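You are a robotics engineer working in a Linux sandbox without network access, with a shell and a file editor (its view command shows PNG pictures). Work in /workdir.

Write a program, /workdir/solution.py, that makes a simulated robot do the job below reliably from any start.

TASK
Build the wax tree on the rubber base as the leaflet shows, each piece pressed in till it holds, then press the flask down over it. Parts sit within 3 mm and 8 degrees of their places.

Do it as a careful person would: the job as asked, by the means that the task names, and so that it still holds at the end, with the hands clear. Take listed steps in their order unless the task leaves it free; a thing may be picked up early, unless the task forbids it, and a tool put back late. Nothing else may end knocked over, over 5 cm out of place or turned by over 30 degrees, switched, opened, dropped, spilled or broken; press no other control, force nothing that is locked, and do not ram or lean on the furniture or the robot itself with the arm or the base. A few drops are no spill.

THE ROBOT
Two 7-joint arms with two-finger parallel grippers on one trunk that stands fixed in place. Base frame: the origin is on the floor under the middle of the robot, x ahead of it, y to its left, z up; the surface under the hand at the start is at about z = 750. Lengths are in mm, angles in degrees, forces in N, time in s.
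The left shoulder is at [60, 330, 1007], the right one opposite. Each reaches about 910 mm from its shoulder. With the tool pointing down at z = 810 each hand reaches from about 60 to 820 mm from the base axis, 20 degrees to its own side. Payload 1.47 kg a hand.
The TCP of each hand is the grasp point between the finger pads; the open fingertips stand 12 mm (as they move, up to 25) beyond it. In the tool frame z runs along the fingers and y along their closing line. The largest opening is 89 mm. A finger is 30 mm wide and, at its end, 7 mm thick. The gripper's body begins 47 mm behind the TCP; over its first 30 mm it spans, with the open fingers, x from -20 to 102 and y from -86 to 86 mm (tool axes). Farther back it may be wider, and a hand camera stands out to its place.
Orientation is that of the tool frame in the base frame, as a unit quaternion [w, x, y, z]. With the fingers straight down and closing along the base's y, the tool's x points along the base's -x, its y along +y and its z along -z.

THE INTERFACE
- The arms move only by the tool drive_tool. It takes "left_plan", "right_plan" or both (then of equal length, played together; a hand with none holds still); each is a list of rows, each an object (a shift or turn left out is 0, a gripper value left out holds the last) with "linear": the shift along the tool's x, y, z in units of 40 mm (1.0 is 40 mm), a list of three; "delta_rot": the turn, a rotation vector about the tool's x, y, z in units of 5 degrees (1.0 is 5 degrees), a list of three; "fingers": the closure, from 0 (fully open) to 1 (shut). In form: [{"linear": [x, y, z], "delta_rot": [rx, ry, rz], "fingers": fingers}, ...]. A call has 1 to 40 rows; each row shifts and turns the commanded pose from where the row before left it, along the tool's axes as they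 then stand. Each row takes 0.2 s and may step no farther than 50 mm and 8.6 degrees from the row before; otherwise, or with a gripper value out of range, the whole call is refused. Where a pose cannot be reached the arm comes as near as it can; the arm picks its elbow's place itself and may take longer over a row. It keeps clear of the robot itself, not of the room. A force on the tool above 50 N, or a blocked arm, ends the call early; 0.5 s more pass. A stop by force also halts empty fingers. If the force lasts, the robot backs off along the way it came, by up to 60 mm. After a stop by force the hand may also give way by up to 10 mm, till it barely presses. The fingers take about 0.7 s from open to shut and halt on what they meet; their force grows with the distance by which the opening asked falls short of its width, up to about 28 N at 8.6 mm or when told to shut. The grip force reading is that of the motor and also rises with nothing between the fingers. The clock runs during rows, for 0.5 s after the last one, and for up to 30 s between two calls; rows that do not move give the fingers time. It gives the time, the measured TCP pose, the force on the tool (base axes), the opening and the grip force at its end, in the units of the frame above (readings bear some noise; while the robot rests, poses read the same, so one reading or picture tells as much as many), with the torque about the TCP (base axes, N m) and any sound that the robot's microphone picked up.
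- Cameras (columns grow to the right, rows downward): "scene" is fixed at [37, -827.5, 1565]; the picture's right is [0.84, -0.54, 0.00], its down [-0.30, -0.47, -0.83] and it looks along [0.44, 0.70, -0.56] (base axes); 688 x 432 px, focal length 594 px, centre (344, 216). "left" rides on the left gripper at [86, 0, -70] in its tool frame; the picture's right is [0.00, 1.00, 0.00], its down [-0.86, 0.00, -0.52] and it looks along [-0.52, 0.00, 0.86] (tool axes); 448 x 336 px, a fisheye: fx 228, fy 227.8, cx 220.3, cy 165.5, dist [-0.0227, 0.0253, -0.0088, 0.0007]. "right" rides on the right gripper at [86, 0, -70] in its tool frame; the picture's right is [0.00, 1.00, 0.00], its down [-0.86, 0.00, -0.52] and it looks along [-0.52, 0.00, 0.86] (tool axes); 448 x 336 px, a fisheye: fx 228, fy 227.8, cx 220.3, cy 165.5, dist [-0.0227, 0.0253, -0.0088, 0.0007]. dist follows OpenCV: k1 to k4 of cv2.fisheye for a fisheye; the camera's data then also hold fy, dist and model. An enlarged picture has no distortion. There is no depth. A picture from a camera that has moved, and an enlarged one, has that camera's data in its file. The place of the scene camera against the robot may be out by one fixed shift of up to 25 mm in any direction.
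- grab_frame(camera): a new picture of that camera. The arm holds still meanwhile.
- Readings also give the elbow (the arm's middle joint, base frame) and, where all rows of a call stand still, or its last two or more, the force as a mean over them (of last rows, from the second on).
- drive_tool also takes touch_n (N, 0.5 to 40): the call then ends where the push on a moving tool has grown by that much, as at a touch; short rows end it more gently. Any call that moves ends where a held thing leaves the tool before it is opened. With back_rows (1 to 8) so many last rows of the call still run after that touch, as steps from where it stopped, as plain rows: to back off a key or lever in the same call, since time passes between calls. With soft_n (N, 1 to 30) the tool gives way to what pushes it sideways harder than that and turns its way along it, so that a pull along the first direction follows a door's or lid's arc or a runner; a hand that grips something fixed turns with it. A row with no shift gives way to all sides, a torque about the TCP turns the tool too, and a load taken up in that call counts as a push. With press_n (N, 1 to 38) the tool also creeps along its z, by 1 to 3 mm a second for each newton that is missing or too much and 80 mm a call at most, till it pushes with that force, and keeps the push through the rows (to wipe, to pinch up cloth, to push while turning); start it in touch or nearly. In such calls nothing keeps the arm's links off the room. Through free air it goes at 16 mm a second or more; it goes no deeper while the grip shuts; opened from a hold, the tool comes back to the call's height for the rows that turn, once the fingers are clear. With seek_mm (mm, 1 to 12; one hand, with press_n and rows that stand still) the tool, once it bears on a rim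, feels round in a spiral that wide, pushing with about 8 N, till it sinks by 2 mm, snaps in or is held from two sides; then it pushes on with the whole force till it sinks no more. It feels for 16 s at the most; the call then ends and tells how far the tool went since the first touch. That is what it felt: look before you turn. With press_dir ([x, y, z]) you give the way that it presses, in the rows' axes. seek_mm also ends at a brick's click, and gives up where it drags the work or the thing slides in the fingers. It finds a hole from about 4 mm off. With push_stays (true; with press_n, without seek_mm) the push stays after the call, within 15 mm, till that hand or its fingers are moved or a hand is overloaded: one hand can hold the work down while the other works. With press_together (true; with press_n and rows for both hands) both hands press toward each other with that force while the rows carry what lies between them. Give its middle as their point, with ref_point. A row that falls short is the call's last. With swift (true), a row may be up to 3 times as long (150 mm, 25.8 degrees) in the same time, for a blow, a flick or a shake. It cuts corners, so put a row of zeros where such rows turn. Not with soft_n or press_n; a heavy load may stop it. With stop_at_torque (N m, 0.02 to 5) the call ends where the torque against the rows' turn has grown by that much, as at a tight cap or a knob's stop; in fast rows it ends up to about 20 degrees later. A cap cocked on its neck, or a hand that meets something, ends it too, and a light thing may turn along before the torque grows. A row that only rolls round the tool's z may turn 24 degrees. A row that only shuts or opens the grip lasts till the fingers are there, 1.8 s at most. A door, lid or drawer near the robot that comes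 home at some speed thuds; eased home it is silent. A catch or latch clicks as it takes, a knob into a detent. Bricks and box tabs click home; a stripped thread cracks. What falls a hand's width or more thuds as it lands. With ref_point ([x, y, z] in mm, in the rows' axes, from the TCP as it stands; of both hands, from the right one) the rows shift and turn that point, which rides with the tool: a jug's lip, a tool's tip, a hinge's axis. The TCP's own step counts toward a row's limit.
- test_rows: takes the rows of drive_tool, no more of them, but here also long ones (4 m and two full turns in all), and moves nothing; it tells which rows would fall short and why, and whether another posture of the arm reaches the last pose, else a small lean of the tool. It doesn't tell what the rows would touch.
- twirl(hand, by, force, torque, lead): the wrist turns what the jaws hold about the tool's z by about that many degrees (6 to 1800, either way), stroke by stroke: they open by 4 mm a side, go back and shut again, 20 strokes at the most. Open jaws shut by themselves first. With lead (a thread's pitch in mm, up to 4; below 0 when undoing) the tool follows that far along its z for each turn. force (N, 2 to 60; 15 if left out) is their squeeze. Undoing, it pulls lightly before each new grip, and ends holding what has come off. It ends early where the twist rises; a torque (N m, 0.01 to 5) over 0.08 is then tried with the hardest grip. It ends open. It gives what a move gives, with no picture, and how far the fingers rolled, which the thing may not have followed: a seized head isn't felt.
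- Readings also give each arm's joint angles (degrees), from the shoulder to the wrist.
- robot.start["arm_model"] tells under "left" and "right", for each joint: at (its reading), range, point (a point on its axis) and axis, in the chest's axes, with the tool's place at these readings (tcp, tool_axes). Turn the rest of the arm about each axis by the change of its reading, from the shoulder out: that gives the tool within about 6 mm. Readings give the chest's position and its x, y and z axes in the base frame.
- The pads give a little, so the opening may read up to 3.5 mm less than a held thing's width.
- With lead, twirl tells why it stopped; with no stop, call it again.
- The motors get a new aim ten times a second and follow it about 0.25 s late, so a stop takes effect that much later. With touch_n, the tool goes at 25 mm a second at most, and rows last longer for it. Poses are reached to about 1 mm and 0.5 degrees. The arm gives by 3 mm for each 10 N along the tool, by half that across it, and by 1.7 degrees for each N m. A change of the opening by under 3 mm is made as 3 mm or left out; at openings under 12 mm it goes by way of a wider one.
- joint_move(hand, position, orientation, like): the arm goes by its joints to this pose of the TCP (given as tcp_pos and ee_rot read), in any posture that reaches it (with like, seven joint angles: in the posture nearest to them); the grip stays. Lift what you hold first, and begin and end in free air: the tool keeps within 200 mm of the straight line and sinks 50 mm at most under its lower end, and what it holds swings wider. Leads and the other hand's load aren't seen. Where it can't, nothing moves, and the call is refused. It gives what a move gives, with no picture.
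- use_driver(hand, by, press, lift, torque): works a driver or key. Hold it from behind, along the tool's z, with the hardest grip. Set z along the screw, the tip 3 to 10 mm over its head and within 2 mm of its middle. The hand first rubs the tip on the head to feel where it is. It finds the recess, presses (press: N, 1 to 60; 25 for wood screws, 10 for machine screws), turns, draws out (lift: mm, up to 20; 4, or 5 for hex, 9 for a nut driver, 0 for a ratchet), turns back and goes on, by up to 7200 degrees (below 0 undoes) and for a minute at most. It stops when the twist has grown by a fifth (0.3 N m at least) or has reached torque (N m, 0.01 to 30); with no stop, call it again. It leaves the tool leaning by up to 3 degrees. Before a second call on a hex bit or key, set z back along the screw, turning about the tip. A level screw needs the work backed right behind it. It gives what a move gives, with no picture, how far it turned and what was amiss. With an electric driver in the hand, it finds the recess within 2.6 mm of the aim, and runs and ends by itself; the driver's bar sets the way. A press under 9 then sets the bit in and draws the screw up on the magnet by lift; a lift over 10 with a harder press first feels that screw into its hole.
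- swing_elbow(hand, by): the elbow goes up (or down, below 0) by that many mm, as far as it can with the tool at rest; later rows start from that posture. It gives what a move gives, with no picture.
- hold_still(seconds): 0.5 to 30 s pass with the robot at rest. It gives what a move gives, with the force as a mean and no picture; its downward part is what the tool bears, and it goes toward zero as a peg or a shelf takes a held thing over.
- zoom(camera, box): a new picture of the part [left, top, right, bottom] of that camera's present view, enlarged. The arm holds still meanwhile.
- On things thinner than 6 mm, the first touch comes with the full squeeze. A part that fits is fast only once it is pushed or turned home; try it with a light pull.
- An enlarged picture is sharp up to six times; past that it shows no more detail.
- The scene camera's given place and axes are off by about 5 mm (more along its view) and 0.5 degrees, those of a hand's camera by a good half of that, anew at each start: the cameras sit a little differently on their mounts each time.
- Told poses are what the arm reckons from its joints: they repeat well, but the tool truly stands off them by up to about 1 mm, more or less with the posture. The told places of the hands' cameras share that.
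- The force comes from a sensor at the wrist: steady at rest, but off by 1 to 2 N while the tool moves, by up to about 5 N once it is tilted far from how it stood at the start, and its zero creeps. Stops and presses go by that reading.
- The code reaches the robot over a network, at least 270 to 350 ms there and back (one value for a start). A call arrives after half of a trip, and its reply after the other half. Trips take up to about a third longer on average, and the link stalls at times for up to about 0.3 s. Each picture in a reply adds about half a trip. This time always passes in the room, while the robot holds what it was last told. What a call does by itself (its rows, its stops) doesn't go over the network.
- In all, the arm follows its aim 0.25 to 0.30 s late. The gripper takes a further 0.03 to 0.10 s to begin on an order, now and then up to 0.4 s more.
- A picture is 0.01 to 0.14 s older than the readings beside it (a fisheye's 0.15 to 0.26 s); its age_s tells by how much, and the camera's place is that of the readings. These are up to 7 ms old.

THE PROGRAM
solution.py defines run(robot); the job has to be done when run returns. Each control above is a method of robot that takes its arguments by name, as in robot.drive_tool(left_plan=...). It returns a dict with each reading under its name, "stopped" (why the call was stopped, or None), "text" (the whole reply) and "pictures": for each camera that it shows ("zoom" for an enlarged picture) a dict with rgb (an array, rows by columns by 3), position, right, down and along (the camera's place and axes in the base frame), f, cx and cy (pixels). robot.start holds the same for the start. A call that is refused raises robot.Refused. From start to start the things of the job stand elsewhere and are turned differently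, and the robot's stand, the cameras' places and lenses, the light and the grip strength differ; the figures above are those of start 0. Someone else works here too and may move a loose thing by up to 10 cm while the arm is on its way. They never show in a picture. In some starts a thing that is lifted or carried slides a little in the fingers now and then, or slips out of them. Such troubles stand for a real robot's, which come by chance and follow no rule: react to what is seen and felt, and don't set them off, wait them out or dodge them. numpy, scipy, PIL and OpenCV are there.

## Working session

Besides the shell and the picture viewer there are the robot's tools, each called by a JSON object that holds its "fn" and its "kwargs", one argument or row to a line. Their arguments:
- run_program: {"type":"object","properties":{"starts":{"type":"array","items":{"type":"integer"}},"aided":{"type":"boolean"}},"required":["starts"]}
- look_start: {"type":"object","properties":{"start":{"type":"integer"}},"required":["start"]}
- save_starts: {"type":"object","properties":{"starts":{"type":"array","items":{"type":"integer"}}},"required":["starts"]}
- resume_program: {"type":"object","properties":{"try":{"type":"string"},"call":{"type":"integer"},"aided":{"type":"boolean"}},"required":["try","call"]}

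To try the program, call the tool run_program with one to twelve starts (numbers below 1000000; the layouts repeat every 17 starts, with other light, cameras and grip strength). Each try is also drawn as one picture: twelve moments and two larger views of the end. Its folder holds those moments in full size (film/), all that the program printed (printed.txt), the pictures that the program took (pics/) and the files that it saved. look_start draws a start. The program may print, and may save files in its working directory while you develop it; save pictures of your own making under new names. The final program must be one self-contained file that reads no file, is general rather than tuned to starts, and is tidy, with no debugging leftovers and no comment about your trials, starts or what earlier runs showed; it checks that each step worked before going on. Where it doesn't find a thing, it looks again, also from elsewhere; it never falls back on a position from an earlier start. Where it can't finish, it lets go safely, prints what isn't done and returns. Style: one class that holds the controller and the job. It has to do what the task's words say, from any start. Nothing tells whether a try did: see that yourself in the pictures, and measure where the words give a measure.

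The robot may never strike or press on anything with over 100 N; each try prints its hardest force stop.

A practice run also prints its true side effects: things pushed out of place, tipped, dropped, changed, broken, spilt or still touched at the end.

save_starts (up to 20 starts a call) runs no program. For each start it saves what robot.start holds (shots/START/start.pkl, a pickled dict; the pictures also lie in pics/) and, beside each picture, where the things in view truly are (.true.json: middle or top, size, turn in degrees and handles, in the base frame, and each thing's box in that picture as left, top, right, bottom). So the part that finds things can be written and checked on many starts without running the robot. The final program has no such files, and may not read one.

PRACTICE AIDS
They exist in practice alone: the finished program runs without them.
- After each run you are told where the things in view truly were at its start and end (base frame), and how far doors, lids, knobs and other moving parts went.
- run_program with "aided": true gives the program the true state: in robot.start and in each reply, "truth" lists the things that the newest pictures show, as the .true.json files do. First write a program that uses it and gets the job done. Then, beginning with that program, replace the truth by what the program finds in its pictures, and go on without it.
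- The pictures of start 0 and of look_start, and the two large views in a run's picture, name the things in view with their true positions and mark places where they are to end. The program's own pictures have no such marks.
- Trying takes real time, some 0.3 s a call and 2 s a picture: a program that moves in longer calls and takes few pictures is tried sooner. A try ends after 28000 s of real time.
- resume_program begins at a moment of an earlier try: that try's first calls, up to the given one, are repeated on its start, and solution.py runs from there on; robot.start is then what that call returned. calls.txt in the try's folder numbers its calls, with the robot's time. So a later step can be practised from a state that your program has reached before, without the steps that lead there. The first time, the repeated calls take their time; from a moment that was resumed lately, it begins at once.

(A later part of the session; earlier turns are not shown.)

```bash
cd /workdir && ls && wc -l src/*.py
```

```text
bad.sh
bak
bench.py
crop.py
dbg.py
dev
e1.py
ed.py
fingerfit.py
lay.py
leaf.pkl
lg.sh
m3.pkl
maps.pkl
mk.sh
mkmaps.py
mont.py
old_solution_018.py
pic.py
pics
plan_out.txt
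rec.pkl
replay.py
res.sh
runs
sh.sh
shapefit.py
shapefit2.py
shapelib.py
shots
solution.py
src
st.py
start0
t.py
t_board.py
t_f.py
t_fl.py
t_leaf.py
t_map.py
t_mount.py
t_plan.py
t_rec.py
t_rec2.py
t_room.py
t_stem.py
t_stuck.py
t_watch.py
t_zoom.py
v
xlib.py
   75 src/a_geo.py
   94 src/b_shapes.py
  206 src/c_vision.py
  227 src/c_vision2.py
  163 src/d_arm.py
  108 src/d_grasp.py
  156 src/e1_control.py
  167 src/e2_map.py
  183 src/e3_plan.py
  240 src/e4_handle.py
  105 src/e5_job.py
 1724 total
```

```bash
cd /workdir && cat src/a_geo.py src/b_shapes.py
```

```text
"""Builds the wax tree of the leaflet on its rubber base and presses the flask down over it."""
import itertools
from types import SimpleNamespace as Record

import cv2
import numpy as np
from scipy.linalg import block_diag
from scipy.spatial import ConvexHull, cKDTree
from scipy.spatial.transform import Rotation

X, Y, Z = np.eye(3)


# ---------------------------------------------------------------- poses (4 x 4 matrices, mm)

def unit(vector):
    return np.asarray(vector, float) / np.linalg.norm(vector)


def frame(rotation=np.eye(3), origin=(0, 0, 0)):
    pose = np.eye(4)
    pose[:3, :3], pose[:3, 3] = rotation, origin
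    return pose


def shift(vector):
    return frame(origin=vector)


def turn(axis, degrees):
    return frame(Rotation.from_rotvec(np.radians(degrees) * np.asarray(axis, float)).as_matrix())


def inverse(pose):
    return frame(pose[:3, :3].T, -pose[:3, :3].T @ pose[:3, 3])


def apply(pose, points):
    return np.asarray(points, float) @ pose[:3, :3].T + pose[:3, 3]


def difference(start, end):
    """The shift (mm) and rotation vector (degrees), in base axes, from one pose to another."""
    spin = Rotation.from_matrix(end[:3, :3] @ start[:3, :3].T).as_rotvec(degrees=True)
    return np.r_[end[:3, 3] - start[:3, 3], spin]


def nudged(pose, change):
    """The pose after a shift and a turn about its own origin, both in base axes."""
    spin = Rotation.from_rotvec(change[3:], degrees=True).as_matrix()
    return frame(spin @ pose[:3, :3], pose[:3, 3] + change[:3])


def upright(pose, origin):
    """The pose without its tilt, at another origin."""
    return shift(origin) @ turn(Z, heading(pose[:3, 0]))


def between(low, high):
    """A pose straight over the low one, on the way up to the high one."""
    return shift(0.5 * (high[2, 3] - low[2, 3]) * Z) @ low


def heading(vector):
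    return np.degrees(np.arctan2(vector[1], vector[0]))


def angle_between(first, second):
    return np.degrees(np.arccos(np.clip(unit(first) @ unit(second), -1, 1)))


def wrapped(degrees, period=360):
    return (degrees + period / 2) % period - period / 2


# ---------------------------------------------------------------- shapes (z up the axis; rings lie in y-z)

TABLE = 750.0
BOARD_HEIGHT = 14.0
RING_CENTRE = 23.7
RING_RADIUS = 10.2
CUP_CIRCLE = 27.0
CUP_HEIGHT = 14.5
PEG_DEPTH = 9.0
FLASK_RADIUS = 44.5
FLASK_LENGTH = 150.0
FLASK_ENDS = [np.eye(4), shift(FLASK_LENGTH * Z) @ turn(X, 180)]
FLASK_BAND = 22.0
FLASK_HOLES = 14
FLASK_HOLE_PITCH = 21.2
LEAFLET_WIDTH = 420.0
LEAFLET_LEAN = 20.0
LEAFLET_BOX = np.array([(-8, -215, -5), (5, 215, 310)])


def lathed(profile, sides=20):
    """The corners of a solid of revolution with this (radius, height) profile."""
    angles = np.linspace(0, 2 * np.pi, sides, endpoint=False)
    return np.array([(r * np.cos(a), r * np.sin(a), z) for r, z in profile for a in angles])


def thinned(points, spacing):
    return points[np.unique(np.round(points / spacing), axis=0, return_index=True)[1]]


def lathed_skin(profile, spacing):
    """Points all over a surface of revolution."""
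    rings = [spot for start, end in zip(profile, profile[1:])
             for spot in np.linspace(start, end, int(np.hypot(*np.subtract(end, start)) / spacing) + 2)]
    return np.vstack([lathed([spot], int(2 * np.pi * spot[0] / spacing) + 1) for spot in rings])


def solid(colour, pieces, skin=None, period=1):
    """A shape made of convex pieces, the same after each period of turn; a gripper has to keep clear of its skin."""
    ends = np.cumsum([len(piece) for piece in pieces])
    if skin is None:
        edges = np.vstack([piece[ConvexHull(piece).simplices[:, pair]] for piece in pieces for pair in ([0, 1], [1, 2], [2, 0])])
        skin = thinned(np.linspace(edges[:, 0], edges[:, 1], 20).reshape(-1, 3), 1.8)
    return Record(colour=colour, points=np.vstack(pieces), skin=skin, period=period, middle=np.vstack(pieces)[:, 2].max() / 2 * Z,
                  pieces=[np.arange(end - len(piece), end) for end, piece in zip(ends, pieces)])


def sunk(shape, depth):
    """What shows of a shape whose lower end is in a hole."""
    return Record(**{**vars(shape), 'points': np.maximum(shape.points, [-np.inf, -np.inf, depth])})


def tier_shape(colour, shoulder, top):
    pieces = [lathed([(7.28, 0), (7.28, 12)]), lathed([(6.42, 12), (6.42, shoulder - 0.5), (5.9, shoulder)]), lathed(top)]
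    cup = lathed([(4.67, 0), (4.67, CUP_HEIGHT)]) + CUP_CIRCLE * X
    arm = lathed([(2.63, 5), (2.63, CUP_CIRCLE - 2)], 10)[:, ::-1] + 2.9 * Z
    return solid(colour, pieces + [apply(turn(Z, 72 * k), piece) for k in range(5) for piece in (cup, arm)], period=72)


def ring_shape(colour, bore, sections, extras=()):
    """A ring on its peg; a section is its angle from the peg, half width, outer radius and bevel."""
    def section(angle):
        half, outer, bevel = (np.interp(abs(angle), *np.array(sections).T[[0, column]]) for column in (1, 2, 3))
        way = np.array([0, np.sin(np.radians(angle)), -np.cos(np.radians(angle))])
        return [side * x * X + r * way + RING_CENTRE * Z
                for side in (1, -1) for x, r in ((half, bore), (half, outer - bevel), (0.4 * half, outer))]
    angles = np.linspace(-180, 180, 17 if len(sections) > 6 else 25)
    pieces = [np.array(section(start) + section(end)) for start, end in zip(angles, angles[1:])]
    return solid(colour, pieces + [lathed([(1.05, 0), (1.75, 0.8), (1.75, RING_CENTRE - 9.5)], 12), *extras], period=180)


def box_corners(low, high):
    return np.array([(x, y, z) for x in (low[0], high[0]) for y in (low[1], high[1]) for z in (low[2], high[2])], float)


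SHAPES = {
    'base': solid('black', [lathed([(51.9, 0), (51.9, 21.2)], 48), lathed([(19, 6), (8, 24)])],
                  lathed_skin([(52, 0), (52, 21.2), (45, 21.2), (45, 6), (19, 6), (8, 24), (4, 24)], 3)),
    'stem': solid('red', [lathed([(2.75, 0), (3.9, 1), (3.9, 16.5)]),
                          lathed([(5.65, 16.5), (6.25, 17.1), (6.25, 29.4), (5.65, 30)]),
                          lathed([(3.9, 30), (3.9, 39), (2.75, 40)])]),
    'red tier': tier_shape('red', 46.4, [(3.93, 46.4), (3.93, 55.2), (3.1, 56)]),
    'yellow tier': tier_shape('yellow', 38, [(4.7, 38), (4.7, 46.2)]),
    'band': ring_shape('green', 8.75, [(22.5 * k, 2.7, 10.8 if k % 2 else 10.0, 0.25) for k in range(9)]),
    'signet': ring_shape('blue', 8.55, [(0, 1.3, 10.2, 0.45), (90, 1.4, 10.2, 0.5), (120, 1.65, 10.3, 0.5),
                                        (150, 3.2, 11.45, 0.3), (180, 4.95, 10.85, 0.3)],
                         [box_corners((-1.8, -1.8, 34), (1.8, 1.8, 36.8))]),
    'dome': ring_shape('pink', 8.36, [(0, 1.6, 10.2, 0.3), (45, 1.7, 10.2, 0.3), (90, 2.2, 10.35, 0.5),
                                      (120, 3.3, 10.75, 0.5), (150, 5.4, 11.35, 1.1), (180, 6.0, 11.7, 1.1)]),
    'flask': solid('grey', [lathed([(FLASK_RADIUS, 0), (FLASK_RADIUS, FLASK_LENGTH)], 48)],
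                   lathed_skin([(FLASK_RADIUS, 0), (FLASK_RADIUS, FLASK_LENGTH)], 5)),
}
```

```bash
cd /workdir && cat src/c_vision.py
```

```text
# ---------------------------------------------------------------- pictures

# Shares of red and blue in a colour, once the table is balanced to grey.
HUES = {'grey': (0.333, 0.333), 'wood': (0.415, 0.24), 'yellow': (0.50, 0.125), 'red': (0.58, 0.20),
        'green': (0.25, 0.26), 'blue': (0.20, 0.51), 'pink': (0.44, 0.32)}
# For edges, where sheen makes a colour pale: its angle about grey, the half width of that, and the least strength.
TINTS = {'red': (-20, 19, 0.06), 'pink': (-7, 22, 0.05), 'yellow': (-53, 14, 0.18), 'green': (-139, 45, 0.045), 'blue': (127, 45, 0.07)}
COLOURS = [None, 'black', *HUES]


def make_view(picture, pose, balance):
    """An enlarged picture with its true camera pose, as hue and brightness."""
    rgb = cv2.GaussianBlur(picture['rgb'].astype(np.float32), (0, 0), 0.8) * np.float32(balance)
    total = rgb.sum(axis=2) + 24
    return Record(pose=pose, f=picture['f'], centre=np.array([picture['cx'], picture['cy']]) - 0.5,
                  hue=(rgb[..., ::2] + 8) / total[..., None], light=rgb.mean(axis=2),
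                  size=rgb.shape[:2], screens=[], doubt=0.0, likeness={}, rgb=picture['rgb'])


def likeness(view, colour):
    """For each pixel how much it is of that colour, from 0 to 1."""
    if colour not in view.likeness:
        if colour == 'black':
            share = 0.5 + 4 * (0.5 - view.light / np.percentile(view.light, 85))
            share = np.minimum(share, 2 * likeness(view, 'grey') + 0.2)
        else:
            own, share = np.float32(HUES[colour]), 1
            for other in (np.float32(hue) for name, hue in HUES.items() if name != colour):
                way = (own - other) / np.sum((own - other) ** 2)
                share = np.minimum(share, 2 * (view.hue @ way - other @ way) - 0.5)
        view.likeness[colour] = np.clip(share, 0, 1).astype(np.float32)
    return view.likeness[colour]


def tinted(view, colour, places):
    """How much the picture has a tint of that colour at these places; it falls by about 1 across a clear edge."""
    if colour == 'black':
        return -1.2 * np.log(sample(view.light, places) + 10)
    angle, width, least = TINTS[colour]
    tint = (sample(view.hue, places) - 1 / 3) @ np.array([1, 1j]) * np.exp(-1j * np.radians(angle))
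    return np.clip(0.5 + np.minimum((tint.real - least) / 0.05, (width - np.abs(np.angle(tint, deg=True))) / 10), 0, 1)


def project(view, points):
    """Pixel places and depths of points."""
    local = (points - view.pose[:3, 3]) @ view.pose[:3, :3]
    depth = np.maximum(local[..., 2], 1)
    return view.f * local[..., :2] / depth[..., None] + view.centre, depth


def sight(view, pixels):
    """Directions in which pixels are seen."""
    flat = (np.asarray(pixels, float) - view.centre) / view.f
    return np.concatenate([flat, np.ones_like(flat[..., :1])], axis=-1) @ view.pose[:3, :3].T


def at_height(view, pixels, height):
    """Where the lines of sight through pixels meet a level plane."""
    ray = sight(view, pixels)
    return view.pose[:3, 3] + ray * (height - view.pose[2, 3]) / np.minimum(ray[..., 2:], -1e-3)


def sample(image, pixels, nearest=False):
    places = np.float32(pixels).reshape(len(pixels), -1, 2)
    values = cv2.remap(image, places, None, cv2.INTER_NEAREST if nearest else cv2.INTER_LINEAR,
                       borderMode=cv2.BORDER_REPLICATE)
    return values.reshape(pixels.shape[:-1] + image.shape[2:])


def in_picture(view, pixels, margin=0):
    return np.all((pixels >= margin) & (pixels < np.array(view.size[::-1]) - 1 - margin), axis=-1)


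def screened(view, points):
    """Which points are hidden by one of the view's screens: boxes such as the fingers."""
    hidden = np.zeros(len(points), bool)
    for pose, low, high in view.screens:
        eye = apply(inverse(pose), view.pose[:3, 3])
        ray = apply(inverse(pose), points) - eye + 1e-9
        ends = np.stack([(low - eye) / ray, (high - eye) / ray])
        enter, leave = ends.min(axis=0).max(axis=1), ends.max(axis=0).min(axis=1)
        hidden |= (enter < leave) & (enter < 1) & (leave > 0)
    return hidden


def paint(view, placed):
    """Draws (shape, pose) pairs far to near: a picture of their numbers from 1, and each piece's hull."""
    hulls = []
    for number, (shape, pose) in enumerate(placed):
        pixels, depth = project(view, apply(pose, shape.points))
        pixels = np.float32(np.clip(pixels, -5000, 5000))
        for piece in shape.pieces:
            corners = piece[cv2.convexHull(pixels[piece], returnPoints=False)[:, 0]]
            hulls.append((depth[piece].mean(), number, corners, pixels[corners]))
    numbers = np.zeros(view.size, np.uint8)
    for _, number, _, pixels in sorted(hulls, key=lambda hull: -hull[0]):
        cv2.fillConvexPoly(numbers, np.int32(np.round(pixels * 16)), number + 1, shift=4)
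    return numbers, hulls


def outlines(view, placed):
    """For each placed shape the points of its outline that should show, and the outward normals."""
    numbers, hulls = paint(view, placed)
    colours = np.array([0] + [COLOURS.index(shape.colour) for shape, _ in placed])
    found = []
    for number, (shape, pose) in enumerate(placed):
        own = [hull for hull in hulls if hull[1] == number]
        first = np.concatenate([hull[2] for hull in own])
        second = np.concatenate([np.roll(hull[2], -1) for hull in own])
        start = np.concatenate([hull[3] for hull in own])
        edge = np.concatenate([np.roll(hull[3], -1, axis=0) for hull in own]) - start
        length = np.linalg.norm(edge, axis=1) + 1e-6
        run = np.cumsum(length)
        along = np.arange(1, run[-1], 3.0)
        which = np.searchsorted(run, along)
        part = 1 - ((run[which] - along) / length[which])[:, None]
        pixels = start[which] + part * edge[which]
        normal = (edge[:, ::-1] * [1, -1] / length[:, None])[which]
        keep = np.flatnonzero(in_picture(view, pixels, 5))
        if len(keep):
            probes = pixels[keep, None] + np.array([-1.5, 1.6, 3, 4.5])[:, None] * normal[keep, None]
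            probes = sample(numbers, probes, nearest=True)
            keep = keep[(probes[:, 0] == number + 1) & np.all(colours[probes[:, 1:]] != colours[number + 1], axis=1)]
        ends = first[which[keep]], second[which[keep]]
        points = apply(pose, shape.points[ends[0]] * (1 - part[keep]) + shape.points[ends[1]] * part[keep])
        shown = ~screened(view, points)
        found.append((points[shown], normal[keep][shown]))
    return found


def find_edges(view, colour, pixels, normals, reach):
    """How far along each normal the colour ends, in pixels, and whether it does so within reach."""
    steps = np.arange(-reach - 4, reach + 5)
    places = pixels[:, None] + steps[:, None] * normals[:, None]
    share = tinted(view, colour, places)
    drop = (share[:, 1:-7] + share[:, 2:-6] + share[:, 3:-5] - share[:, 5:-3] - share[:, 6:-2] - share[:, 7:-1]) / 3
    best = np.argmax(drop * (1 - 0.5 * np.abs(steps[4:-4]) / reach), axis=1)
    rows = np.arange(len(best))
    window = places[rows[:, None], best[:, None] + np.arange(1, 8)]
    tone = sample(view.light, window)[..., None] if colour == 'black' else sample(view.hue, window)
    contrast = tone[:, :1] - tone[:, -1:]
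    inside = np.sum((tone - tone[:, -1:]) * contrast, axis=2) / (np.sum(contrast ** 2, axis=2) + 1e-9)
    offset = steps[4:-4][best] - 3.5 + np.clip(inside, 0, 1).sum(axis=1)
    return offset, (drop[rows, best] > 0.4) & in_picture(view, window[:, 3], 3)


def body(parts, pose, doubt, axes=np.eye(3)):
    """A rigid group of (shape, pose in the group); doubt is the spread of its pose, in mm and degrees along the axes."""
    return Record(parts=parts, pose=pose, doubt=np.broadcast_to(np.array(doubt, float), 6), axes=axes, match=0.0, count=0)


def narrowing(reach):
    """Ever smaller reaches for a fit, from about this one on."""
    return [step for step in (12, 8, 5, 3, 2, 1.2, 0.7, 0.5) if step <= max(reach, 1.2)]


def fit(bodies, views, reaches=(3, 2, 1.2, 0.7, 0.5)):
    """Moves the bodies, and the views whose place is in doubt, till the outlines lie on the pictures' edges.

    Each round looks for edges within its reach (mm).  A body's match is the share of its outline that agrees,
    in the view where that is least.
    """
    movers = bodies + views
    believed = [mover.pose for mover in movers]
    doubt = np.concatenate([one.doubt for one in bodies] + [[view.doubt] * 3 + [0] * 3 for view in views]) + 1e-4
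    axes = block_diag(*[one.axes for one in bodies for _ in range(2)], np.eye(6 * len(views)))
    trust = axes @ np.diag(doubt ** -2) @ axes.T
    owners = [index for index, one in enumerate(bodies) for _ in one.parts]
    for reach in reaches:
        placed = [(shape, one.pose @ pose) for one in bodies for shape, pose in one.parts]
        slopes, gaps, spans, whose, counts = [np.zeros((0, len(doubt)))], [[]], [[]], [[]], np.zeros((len(bodies), len(views)))
        for column, view in enumerate(views, len(bodies)):
            for index, (shape, _), (points, normals) in zip(owners, placed, outlines(view, placed)):
                if not len(points) or shape.colour == 'grey':
                    continue
                pixels, depth = project(view, points)
                scale = depth.mean() / view.f
                offset, seen = find_edges(view, shape.colour, pixels, normals, int(np.clip(reach / scale, 3, 40)))
                slant = np.sum(normals * (pixels - view.centre), axis=1) / view.f
                push = np.c_[normals, -slant] @ view.pose[:3, :3].T
                slope = np.zeros((len(points), len(doubt)))
                slope[:, 6 * index:6 * index + 3] = push
                slope[:, 6 * index + 3:6 * index + 6] = np.radians(np.cross(points - bodies[index].pose[:3, 3], push))
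                slope[:, 6 * column:6 * column + 3] = -push
                slopes.append(slope[seen])
                gaps.append((offset * depth / view.f)[seen])
                spans.append(np.full(seen.sum(), max(0.25, 1.5 * scale)))
                whose.append(np.full(seen.sum(), index * len(views) + column - len(bodies)))
                counts[index, column - len(bodies)] += len(points)
        slopes, gaps, spans, whose = map(np.concatenate, (slopes, gaps, spans, whose))
        drift = np.concatenate([difference(then, mover.pose) for then, mover in zip(believed, movers)])
        change = np.zeros(len(doubt))
        for tighten in (0.6, 0.4, 0.25, 0.2):
            weight = (1 + ((gaps - slopes @ change) / np.maximum(spans, tighten * reach)) ** 2) ** -2 / (2 * spans) ** 2
            change = np.linalg.solve((slopes.T * weight) @ slopes + trust, (slopes.T * weight) @ gaps - trust @ drift)
        for mover, step in zip(movers, change.reshape(-1, 6)):
            mover.pose = nudged(mover.pose, step)
    agreeing = np.bincount(np.int32(whose), np.abs(gaps - slopes @ change) < 1.5 * spans, counts.size).reshape(counts.shape)
    for one, agrees, count in zip(bodies, agreeing, counts):
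        one.count, one.match = count.sum(), min((agrees / np.maximum(count, 1))[count >= min(count.max(), 15)])
        shape, pose = one.parts[0]
        if shape.colour == 'grey':
            flask = fit_flask(views[0], edge_field(views[0]), one.pose @ pose, one.doubt, one.pose[:3, 3], one.axes)
            one.pose, one.match = flask.pose @ inverse(pose), 2 * flask.match
```

```bash
cd /workdir && cat src/c_vision2.py src/d_arm.py
```

```text
# ---------------------------------------------------------------- finding things

# How each kind of thing can lie: its tilt, and the height of what it rests on.
RESTING = {'stem': [(90, 0)], 'signet': [(85, 0)], 'dome': [(82, 0)], 'band': [(0, 5), (88, 0)],
           'red tier': [(0, 0), (0, BOARD_HEIGHT), (-110, 0)], 'yellow tier': [(0, 0), (0, BOARD_HEIGHT), (-114, 0)]}


def pixel_grid(view, spacing=1):
    rows, columns = np.mgrid[:view.size[0]:spacing, :view.size[1]:spacing]
    return np.dstack([columns, rows]) + (spacing - 1) / 2


def screen_off(view, screens):
    """Adds screens to a view, and notes which of its pixels are still free of them."""
    view.screens = view.screens + screens
    spots = at_height(view, pixel_grid(view, 4), TABLE + 10)
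    hidden = screened(view, spots.reshape(-1, 3)).reshape(spots.shape[:2])
    view.free = cv2.resize(np.uint8(hidden), view.size[::-1], interpolation=cv2.INTER_NEAREST) == 0


def middle(thing):
    return apply(thing.pose, thing.shape.middle)


def laid(kind, spot, yaw, tilt, support=0):
    """The pose of a thing that rests with its middle over a spot."""
    pose = turn(Z, yaw) @ turn(Y, tilt)
    shape = SHAPES[kind]
    return shift([*(spot - apply(pose, shape.middle))[:2], TABLE + support - apply(pose, shape.points)[:, 2].min()]) @ pose


def thing_at(kind, pose, doubt):
    showing = sunk(SHAPES[kind], PEG_DEPTH) if kind == 'band' and pose[2, 2] > 0.7 else SHAPES[kind]
    return Record(kind=kind, shape=SHAPES[kind], score=0.0, seat=None, **vars(body([(showing, np.eye(4))], pose, doubt)))


def patches(view, colour):
    """The patches of a colour that have the size of a part, as masks."""
    scale = project(view, at_height(view, np.array(view.size[::-1]) / 2, TABLE))[1] / view.f
    share = likeness(view, colour) * view.free
    coloured = share > {'blue': 0.15, 'yellow': 0.2}.get(colour, 0.4)
    gap = 12 if colour == 'yellow' else 4
    count, labels = cv2.connectedComponents(cv2.dilate(np.uint8(coloured), np.ones((int(gap / scale) + 1,) * 2)))
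    masks = (coloured & (labels == label) for label in range(1, count))
    return [mask for mask in masks if 25 < mask.sum() * scale ** 2 < 3000 and share[mask].max() > 0.6
            and mask[2:-2, 2:-2].sum() == mask.sum()]


def recognise(view, colour, patch):
    """The thing of that colour whose silhouette best explains a patch of the picture, with its score."""
    def centre(mask):
        moments = cv2.moments(np.uint8(mask), True)
        return np.array([moments['m10'], moments['m01']]) / max(moments['m00'], 1)

    def overlap(mask):
        return np.count_nonzero(mask & patch) / np.count_nonzero((mask & view.free) | patch)

    seen, things = centre(patch), []
    for kind, tilt, support in ((kind, *way) for kind in RESTING if SHAPES[kind].colour == colour for way in RESTING[kind]):
        shape, guesses = SHAPES[kind], []
        height = apply(laid(kind, np.zeros(3), 0, tilt, support), shape.middle)[2]
        spot = at_height(view, seen, height)
        for yaw in np.arange(0, 360 if tilt else shape.period, 15):
            pose = laid(kind, spot, yaw, tilt, support)
            mask, slide = paint(view, [(shape, pose)])[0] > 0, 0
            for _ in range(3):
                step = np.int32(np.round(seen - centre(mask & view.free)))
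                mask, slide = np.roll(mask, step, axis=(1, 0)), slide + step
            guesses.append((overlap(mask), shift(at_height(view, seen + slide, height) - spot) @ pose))
        lean = 15 if 'tier' in kind else 4
        for share, pose in sorted(guesses, key=lambda guess: -guess[0])[:3]:
            thing = thing_at(kind, pose, (5, 5, lean / 3, lean, lean, 15))
            if share > 0.2:
                fit([thing], [view], (5, 4, 3, 2, 1.2))
                thing.score = overlap(paint(view, [(shape, thing.pose)])[0] > 0) * (0.5 + 0.5 * thing.match)
            things.append(thing)
    return max(things, key=lambda thing: thing.score)


def edge_field(view):
    """For each pixel how much darker it is than its surroundings, and its edge's strength along a doubled angle."""
    tone = np.dstack([np.log(view.light + 20), 4 * view.hue])
    across, down = (cv2.Sobel(tone, cv2.CV_32F, *order, scale=1 / 8) for order in ((1, 0), (0, 1)))
    strength = (across ** 2 + down ** 2).sum(axis=2) + 0.02 ** 2
    dark = np.clip(cv2.GaussianBlur(tone[..., 0], (0, 0), view.f / 40) - tone[..., 0], -0.1, 0.3) / 0.2
    field = np.dstack([dark, (across ** 2 - down ** 2).sum(axis=2) / strength, 2 * (across * down).sum(axis=2) / strength])
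    return np.float32(field * view.free[..., None])


def flask_scores(view, field, poses):
    """How well each pose of the flask fits: by the edges along its rims and sides, and by its rows of holes."""
    eye = np.einsum('nij,ni->nj', poses[:, :3, :3], view.pose[:3, 3] - poses[:, :3, 3])
    bearing = np.arctan2(eye[:, 1], eye[:, 0])[:, None]
    spread = np.arccos(FLASK_RADIUS / np.maximum(np.hypot(eye[:, 0], eye[:, 1]), FLASK_RADIUS))[:, None]

    def pixels(angle, height):
        local = np.stack(np.broadcast_arrays(FLASK_RADIUS * np.cos(angle), FLASK_RADIUS * np.sin(angle), height), axis=-1)
        return project(view, local @ poses[:, :3, :3].transpose(0, 2, 1) + poses[:, None, :3, 3])[0]

    def values(places):
        return sample(field, places) * in_picture(view, places)[..., None]

    def edge(line):
        way = np.diff(line, axis=1) @ np.array([1, 1j])
        return -np.mean(values((line[:, 1:] + line[:, :-1]) / 2)[..., 1:] @ np.array([1, -1j]) * np.exp(2j * np.angle(way)), axis=1).real

    near = bearing + spread * np.linspace(-0.95, 0.95, 30)
    far = bearing + np.pi + (np.pi - spread) * np.linspace(-0.95, 0.95, 40)
    facing = sum(edge(pixels(bearing + side * spread, np.linspace(0, FLASK_LENGTH, 25))) for side in (1, -1))
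    inside = 0
    for end, band, opens in ((0, FLASK_BAND, eye[:, 2] < 0), (FLASK_LENGTH, FLASK_LENGTH - FLASK_BAND, eye[:, 2] > FLASK_LENGTH)):
        facing += edge(pixels(near, end)) + 0.5 * edge(pixels(near, band))
        inside += opens * edge(pixels(far, end))
    round_about = bearing + 0.7 * spread * np.linspace(-1, 1, 30)
    dark = sum(values(pixels(round_about, FLASK_LENGTH / 2 + row * FLASK_HOLE_PITCH))[..., 0] for row in range(-2, 3))
    holes = np.abs(np.mean((dark - dark.mean(axis=1, keepdims=True)) * np.exp(1j * FLASK_HOLES * round_about), axis=1))
    return (np.minimum(spread[:, 0], 1) * facing + inside) / 5, holes / 2


def fit_flask(view, field, pose, doubt, pivot=None, axes=np.eye(3)):
    """Narrows a cloud of poses, spread by doubt about a pivot or the flask's middle, down to the one that fits best."""
    doubt = np.add(doubt, 1e-4)
    random, mean, spread = np.random.default_rng(0), np.zeros(6), np.diag(doubt ** 2)
    centre = apply(pose, SHAPES['flask'].middle)
    pivot, scale = centre if pivot is None else pivot, project(view, centre)[1] / view.f
    for _ in range(9):
        changes = random.multivariate_normal(mean, spread, 300)
        spins = Rotation.from_rotvec(changes[:, 3:] @ axes.T, degrees=True).as_matrix()
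        poses = np.tile(pose, (len(changes), 1, 1))
        poses[:, :3, :3], poses[:, :3, 3] = spins @ pose[:3, :3], pivot + changes[:, :3] @ axes.T + spins @ (pose[:3, 3] - pivot)
        blurred = cv2.GaussianBlur(field, (0, 0), np.clip(0.15 * np.sqrt(np.trace(spread)) / scale, 1, 6))
        edges, holes = flask_scores(view, blurred, poses)
        best = np.argsort(0.002 * np.sum((changes / doubt) ** 2, axis=1) - edges - holes)[:25]
        spread, mean = np.cov(changes[best].T) + 0.1 * spread, changes[best].mean(axis=0)
    flask = thing_at('flask', poses[best[0]], doubt)
    flask.match, flask.score = edges[best[0]], np.sqrt(max(edges[best[0]] * holes[best[0]], 0))
    return flask


def find_flask(view):
    """The flask: lying where grey specks are thickest in the picture, or standing where it fits best."""
    field = edge_field(view)
    scale = (view.pose[2, 3] - TABLE - 70) / view.f
    spots = at_height(view, pixel_grid(view), TABLE + FLASK_LENGTH / 2)
    over_table = np.all((spots > MAP[0, 0] + 100 * X) & (spots < MAP[-1, -1] + 100 * Z), axis=2)
    smooth = cv2.GaussianBlur(field[..., 0], (0, 0), 2.5 / scale)
    bends = [cv2.Sobel(smooth, cv2.CV_32F, *order) for order in ((2, 0), (0, 2), (1, 1))]
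    specks = np.maximum(-(bends[0] + bends[1]) - np.hypot(bends[0] - bends[1], 2 * bends[2]), 0)
    specks = cv2.GaussianBlur(specks * cv2.erode(likeness(view, 'grey'), np.ones((5, 5))), (0, 0), 25 / scale) * over_table
    spot = spots.reshape(-1, 3)[specks.argmax()]
    spot = spot + 25 * unit(spot - view.pose[:3, 3])
    best = max((fit_flask(view, field, laid('flask', spot, yaw, 90), (10, 10, 0, 0, 0, 10)) for yaw in range(0, 180, 30)),
               key=lambda flask: flask.score)
    flasks = [fit_flask(view, field, best.pose @ shift(row * FLASK_HOLE_PITCH * Z), best.doubt / 3) for row in (-1, 0, 1)]
    standing = np.array([shift([x, y, TABLE]) for x, y, _ in [spot, *spots[::8, ::8][over_table[::8, ::8]]]])
    merit = np.prod(flask_scores(view, cv2.GaussianBlur(field, (0, 0), 3), standing), axis=0)
    flasks += [fit_flask(view, field, pose, (6, 6, 0, 0, 0, 0)) for pose in standing[np.argsort(-merit)[:3]]]
    return max(flasks, key=lambda flask: flask.score)


def brightness_steps(views, spots, way):
    """How much brighter the table plane looks just beyond each spot than just before it."""
    total, count = 0, 0
    for view in views:
        before, beyond = (project(view, spots + reach * way)[0] for reach in (-4, 5))
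        shown = np.prod([in_picture(view, pixels) * sample(np.float32(view.free), pixels) for pixels in (before, beyond)], axis=0)
        total += shown * np.clip(np.log((sample(view.light, beyond) + 5) / (sample(view.light, before) + 5)), -0.3, 0.3)
        count += shown
    return total / np.maximum(count, 1)


def find_leaflet(views):
    """The pose of the middle of the leaflet's lower edge, x pointing into it; None where it doesn't show."""
    best, found = 0.08, None
    depths, sides = np.arange(520, 1000, 3.0), np.arange(-500, 800, 5.0)
    for yaw in range(-30, 31, 2):
        spots = apply(turn(Z, yaw), np.dstack(np.broadcast_arrays(depths[:, None], sides, TABLE)))
        steps = cv2.blur(np.float32(brightness_steps(views, spots, turn(Z, yaw)[:3, 0])), (int(LEAFLET_WIDTH / 5), 1),
                         borderType=cv2.BORDER_CONSTANT)
        if steps.max() > best:
            best, found = steps.max(), shift(spots.reshape(-1, 3)[steps.argmax()]) @ turn(Z, yaw)
    return found


def find_wall(views):
    """The y of the table's left edge, where the wall stands, or of as much of the table as shows."""
    sides = np.arange(440, 640, 2.0)
    spots = np.dstack(np.broadcast_arrays(np.arange(500, 880, 5.0), sides[:, None], TABLE))
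    steps = np.percentile(brightness_steps(views, spots, Y), 25, axis=1)
    return sides[steps.argmax()] - 4 if steps.max() > 0.08 else sides[-1]


MAP_CELL = 3.0
MAP = np.dstack(np.broadcast_arrays(np.arange(200, 950, MAP_CELL)[:, None], np.arange(-450, 680, MAP_CELL), TABLE + BOARD_HEIGHT))


def find_base(view):
    """The base, where a black disc of its size shows best on the table."""
    pixels = project(view, MAP)[0]
    shown = in_picture(view, pixels) * sample(np.float32(view.free), pixels)
    black = shown * sample(likeness(view, 'black'), pixels)
    radius = MAP_CELL * np.hypot(*np.mgrid[-24:25, -24:25])
    inside, around = (np.float32(zone / zone.sum()) for zone in (radius < 50, (radius > 58) & (radius < 72)))
    disc = cv2.filter2D(black, -1, inside) - cv2.filter2D(black + 0.7 * (1 - shown), -1, around)
    base = thing_at('base', shift(MAP.reshape(-1, 3)[disc.argmax()] - BOARD_HEIGHT * Z), (5, 5, 0.3, 0.1, 0.1, 0))
    fit([base], [view], (8, 5, 3, 2, 1.2))
    base.score = disc.max() * base.match
    return base


def wood_in(view):
    """For each cell of the map how much a board shows there, and whether the cell is in view."""
    top, foot = project(view, MAP)[0], project(view, MAP - BOARD_HEIGHT * Z)[0]
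    shown = in_picture(view, top) * in_picture(view, foot) * sample(np.float32(view.free), top) > 0.9
    return shown * np.minimum(sample(likeness(view, 'wood'), top), sample(likeness(view, 'wood'), foot)), shown


def board_cells(wood):
    """The cells of the map that the boards cover, filled in where things stand on them."""
    solid_wood = cv2.morphologyEx(np.uint8(wood > 0.35), cv2.MORPH_OPEN, np.ones((5, 5)))
    cells = np.zeros(wood.shape, np.uint8)
    for contour in cv2.findContours(solid_wood, cv2.RETR_EXTERNAL, cv2.CHAIN_APPROX_SIMPLE)[0]:
        if cv2.contourArea(contour) * MAP_CELL ** 2 > 1500:
            cv2.fillConvexPoly(cells, cv2.convexHull(contour), 1)
    return cells > 0


# ---------------------------------------------------------------- gripper and arm

FULL_OPENING = 88.8
# The fingers go to smaller openings than this by way of a wider one.
LEAST_OPENING = 12.5
FINGER_HALF_WIDTH = 16.0
CAMERA = frame(np.c_[Y, unit([-0.8558, 0, -0.5174]), unit([-0.5174, 0, 0.8558])], (86.2, 0, -70))
HAND_BALLS = np.array([(0, 0, -260, 65), (0, 0, -190, 65), (0, 0, -120, 65), (88, 0, -85, 42),
                       (0, 45, -45, 40), (0, -45, -45, 40), (0, 40, 0, 25), (0, -40, 0, 25)])


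def fingertip(opening):
    """How far the fingertips stand beyond the TCP; they swing on 55 mm links."""
    return np.sqrt(55 ** 2 - (opening / 2 - 8.93) ** 2) - 30.04


def finger_shape(opening):
    """The two fingers' ends as a hand camera sees them."""
    tip, pieces = fingertip(opening), []
    for half, corner, short, inner, outer in ((15, 4, 0.7, 0.25, 1), (17.2, 4, 1.2, 1, 6.4), (9.4, 9.4, 7.2, 6.4, 13.4)):
        rim = [(half - corner + corner * np.cos(a), tip - short - corner + corner * np.sin(a))
               for a in np.linspace(0, np.pi / 2, 5)] + [(half, tip - 36)]
        slab = np.array([(side * x, opening / 2 + y, z) for side in (1, -1) for x, z in rim for y in (inner, outer)])
        pieces += [slab, slab * [1, -1, 1]]
    return solid('black', pieces, skin=np.zeros((0, 3)))


def gripper_boxes(opening):
    """Boxes (low, high) round the +y half of the hand, the finger first; the bulky ones have room to spare."""
    tip, gap = fingertip(opening), opening / 2
    return np.array([
        [(-FINGER_HALF_WIDTH, gap, tip - 48), (FINGER_HALF_WIDTH, gap + 6.5, tip)],
        [(-6, gap, tip - 48), (6, gap + 13, tip - 6.5)],
        [(-9.5, gap, tip - 48), (9.5, gap + 13, tip - 10)],
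        [(-20, gap, -55), (20, gap + 24, tip - 34)],
        [(-14, 0, -85), (14, gap + 52, -18)],
        [(-28, 0, -100), (30, 56, -42)],
        [(-66, 0, -135), (0, 26, -66)],
        [(-46, 0, -160), (46, 54, -80)],
        [(62, 0, -112), (116, 26, -52)],
        [(0, 0, -160), (95, 14, -90)],
        [(-58, 0, -305), (58, 58, -145)]], float)


def hand_screens(tool, opening, count=None):
    """The first so many of the hand's boxes, from the fingers back, as screens that hide what lies behind them."""
    boxes = gripper_boxes(opening)[:count]
    boxes[4, 0, 1], boxes[5, 1] = opening / 2, (20, 90, -47)
    boxes += 0.7 * np.array([(-1, 0, -1), (1, 1, 1)])
    return [(tool, np.minimum(*box * side), np.maximum(*box * side)) for box in boxes for side in ([1, 1, 1], [1, -1, 1])]


def clearance(tools, opening, points, most=15.0):
    """For each tool pose the least distance from the hand to the points; below zero where they meet."""
    boxes = gripper_boxes(opening)
    middles, halves = np.float32(boxes.mean(axis=1)), np.float32(boxes[:, 1] - boxes[:, 0]) / 2
    points = np.float32(points)
    least = np.full(len(tools), most)
    for index, tool in enumerate(np.float32(tools)):
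        local = (points - tool[:3, 3]) @ tool[:3, :3]
        local[:, 1] = np.abs(local[:, 1])
        near = (local[:, 2] < 25 + most) & (local[:, 1] < opening / 2 + 60 + most) & (np.abs(local[:, 0] - 25) < 91 + most)
        if near.any():
            beyond = np.abs(local[near, None] - middles) - halves
            distance = np.linalg.norm(np.maximum(beyond, 0), axis=2) + np.minimum(beyond.max(axis=2), 0)
            least[index] = min(most, distance.min())
    return least


def hand_corners(tools, opening, first=0):
    """The corners of the hand's boxes, from the given box on, for each tool pose."""
    corners = np.vstack([box_corners((low[0], -high[1], low[2]), high) for low, high in gripper_boxes(opening)[first:]])
    return corners @ tools[:, :3, :3].transpose(0, 2, 1) + tools[:, None, :3, 3]


def grip_pose(spot, closing, pointing, opening, depth, across=0.0):
    """The tool pose that has the spot between the pads: so deep behind the tips, so far off their middle."""
    pointing = unit(pointing - closing * (pointing @ closing))
    side = np.cross(closing, pointing)
    return frame(np.c_[side, closing, pointing], spot - across * side - (fingertip(opening) - depth) * pointing)


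def gaze_pose(eye, azimuth, elevation):
    """The tool pose that puts the hand's camera at a place, upright and looking down by the elevation."""
    return shift(eye) @ turn(Z, azimuth) @ turn(Y, elevation) @ frame(np.c_[-Y, -Z, X]) @ inverse(CAMERA)


def read_arm(start, side):
    model = start['arm_model'][side]
    chest = frame(np.array(start['chest axes']).T, start['chest position'])
    axes = np.array(model['axis']) @ chest[:3, :3].T
    limits = np.array(model['range']) + [20, -20]
    limits[1], limits[3] = (-100, 100), (28, 172)
    return Record(zero=np.array(model['at']), limits=limits, points=apply(chest, model['point']),
                  axes=axes / np.linalg.norm(axes, axis=1)[:, None],
                  tool=chest @ frame(Rotation.from_matrix(np.array(model['tool_axes']).T).as_matrix(), model['tcp']))


def arm_chain(arm, joints):
    """For rows of joint angles: a point on each joint's axis, the axes, and the tool's pose."""
    count = len(joints)
    rotation, origin = np.tile(np.eye(3), (count, 1, 1)), np.zeros((count, 3))
    points, axes = np.zeros((2, count, 7, 3))
    for k, angle in enumerate(np.radians(joints - arm.zero).T):
        points[:, k], axes[:, k] = rotation @ arm.points[k] + origin, rotation @ arm.axes[k]
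        cross = np.cross(np.eye(3), arm.axes[k])
        rotation = rotation @ (np.eye(3) + np.sin(angle)[:, None, None] * cross
                               + (1 - np.cos(angle))[:, None, None] * (cross @ cross))
        origin = points[:, k] - rotation @ arm.points[k]
    tools = np.tile(np.eye(4), (count, 1, 1))
    tools[:, :3, :3], tools[:, :3, 3] = rotation @ arm.tool[:3, :3], rotation @ arm.tool[:3, 3] + origin
    return points, axes, tools


def arm_balls(arm, joints):
    """For rows of joint angles the middles of balls that enclose the arm and its hand, and their radii."""
    points, _, tools = arm_chain(arm, joints)
    links = [np.linspace(points[:, start], points[:, end], 5, axis=1) for start, end in ((1, 3), (3, 4))]
    hand = HAND_BALLS[:, :3] @ tools[:, :3, :3].transpose(0, 2, 1) + tools[:, None, :3, 3]
    return np.concatenate([*links, hand], axis=1), np.r_[[75] * 10, HAND_BALLS[:, 3]]


def solve_arm(arm, tools, seeds, rounds=30):
    """Joint angles near the seeds for each tool pose, and whether they reach it.  The last joint may overrun."""
    joints = np.array(seeds, float)
    freedom = np.array([1, 1, 0.3, 1, 1, 1])
    for _ in range(rounds):
        points, axes, now = arm_chain(arm, joints)
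        miss = np.c_[tools[:, :3, 3] - now[:, :3, 3], 250 * (tools[:, :3, 2] - now[:, :3, 2])]
        slope = np.concatenate([np.cross(axes, now[:, None, :3, 3] - points),
                                250 * np.cross(axes, now[:, None, :3, 2])], axis=2)[:, :6] * freedom[:, None]
        step = np.linalg.solve(slope @ slope.transpose(0, 2, 1) + 100 * np.eye(6), slope @ miss[..., None])[..., 0]
        step = np.degrees(step) * freedom
        joints[:, :6] += step * np.minimum(1, 20 / (np.abs(step).max(axis=1, keepdims=True) + 1e-9))
        joints[:, :6] = np.clip(joints[:, :6], *arm.limits[:6].T)
    _, axes, now = arm_chain(arm, joints)
    have, want = now[:, :3, 0], tools[:, :3, 0]
    joints[:, 6] += np.degrees(np.arctan2(np.sum(np.cross(have, want) * axes[:, 6], axis=1), np.sum(have * want, axis=1)))
    return joints, np.linalg.norm(miss, axis=1) < 2


def ease(arm, joints, wall):
    """How comfortable postures are: about the degrees left to the nearest limit, less for a low or far-out elbow."""
    points = arm_chain(arm, joints)[0]
    margin = np.minimum(joints - arm.limits[:, 0], arm.limits[:, 1] - joints).min(axis=1)
    elbow, wrist = points[:, 3], points[:, 5]
    room = np.min([elbow[:, 2] - 1050, wrist[:, 2] - TABLE - 95, wall - 135 - elbow[:, 1], wall - 95 - wrist[:, 1],
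                   np.linalg.norm((wrist - points[:, 0])[:, :2], axis=1) - 150], axis=0)
    return np.minimum(np.minimum(margin, room / 2), 25) - 0.02 * (np.abs(joints[:, 2]) + np.abs(joints[:, 4]))


def postures(arm, tools, wall):
    """The most comfortable elbow-up posture for each tool pose, and its ease (far below zero if out of reach)."""
    toward = tools[:, :3, 3] - 200 * tools[:, :3, 2] - arm.points[0]
    bearing = np.sign(arm.axes[0, 2]) * np.degrees(np.arctan2(toward[:, 1], toward[:, 0]))
    starts = np.array([(-0.6 * swivel, 10, swivel, 110, roll, 40, 0) for swivel in (-45, 0, 45) for roll in (-70, 0, 70)])
    seeds = starts + bearing[:, None, None] * np.eye(7)[0]
    joints, reached = solve_arm(arm, np.repeat(tools, len(starts), axis=0), seeds.reshape(-1, 7))
    joints[:, 6] = wrapped(joints[:, 6])
    comfort = np.where(reached, ease(arm, joints, wall), -1000).reshape(len(tools), -1)
    return joints.reshape(len(tools), -1, 7)[np.arange(len(tools)), comfort.argmax(axis=1)], comfort.max(axis=1)
```

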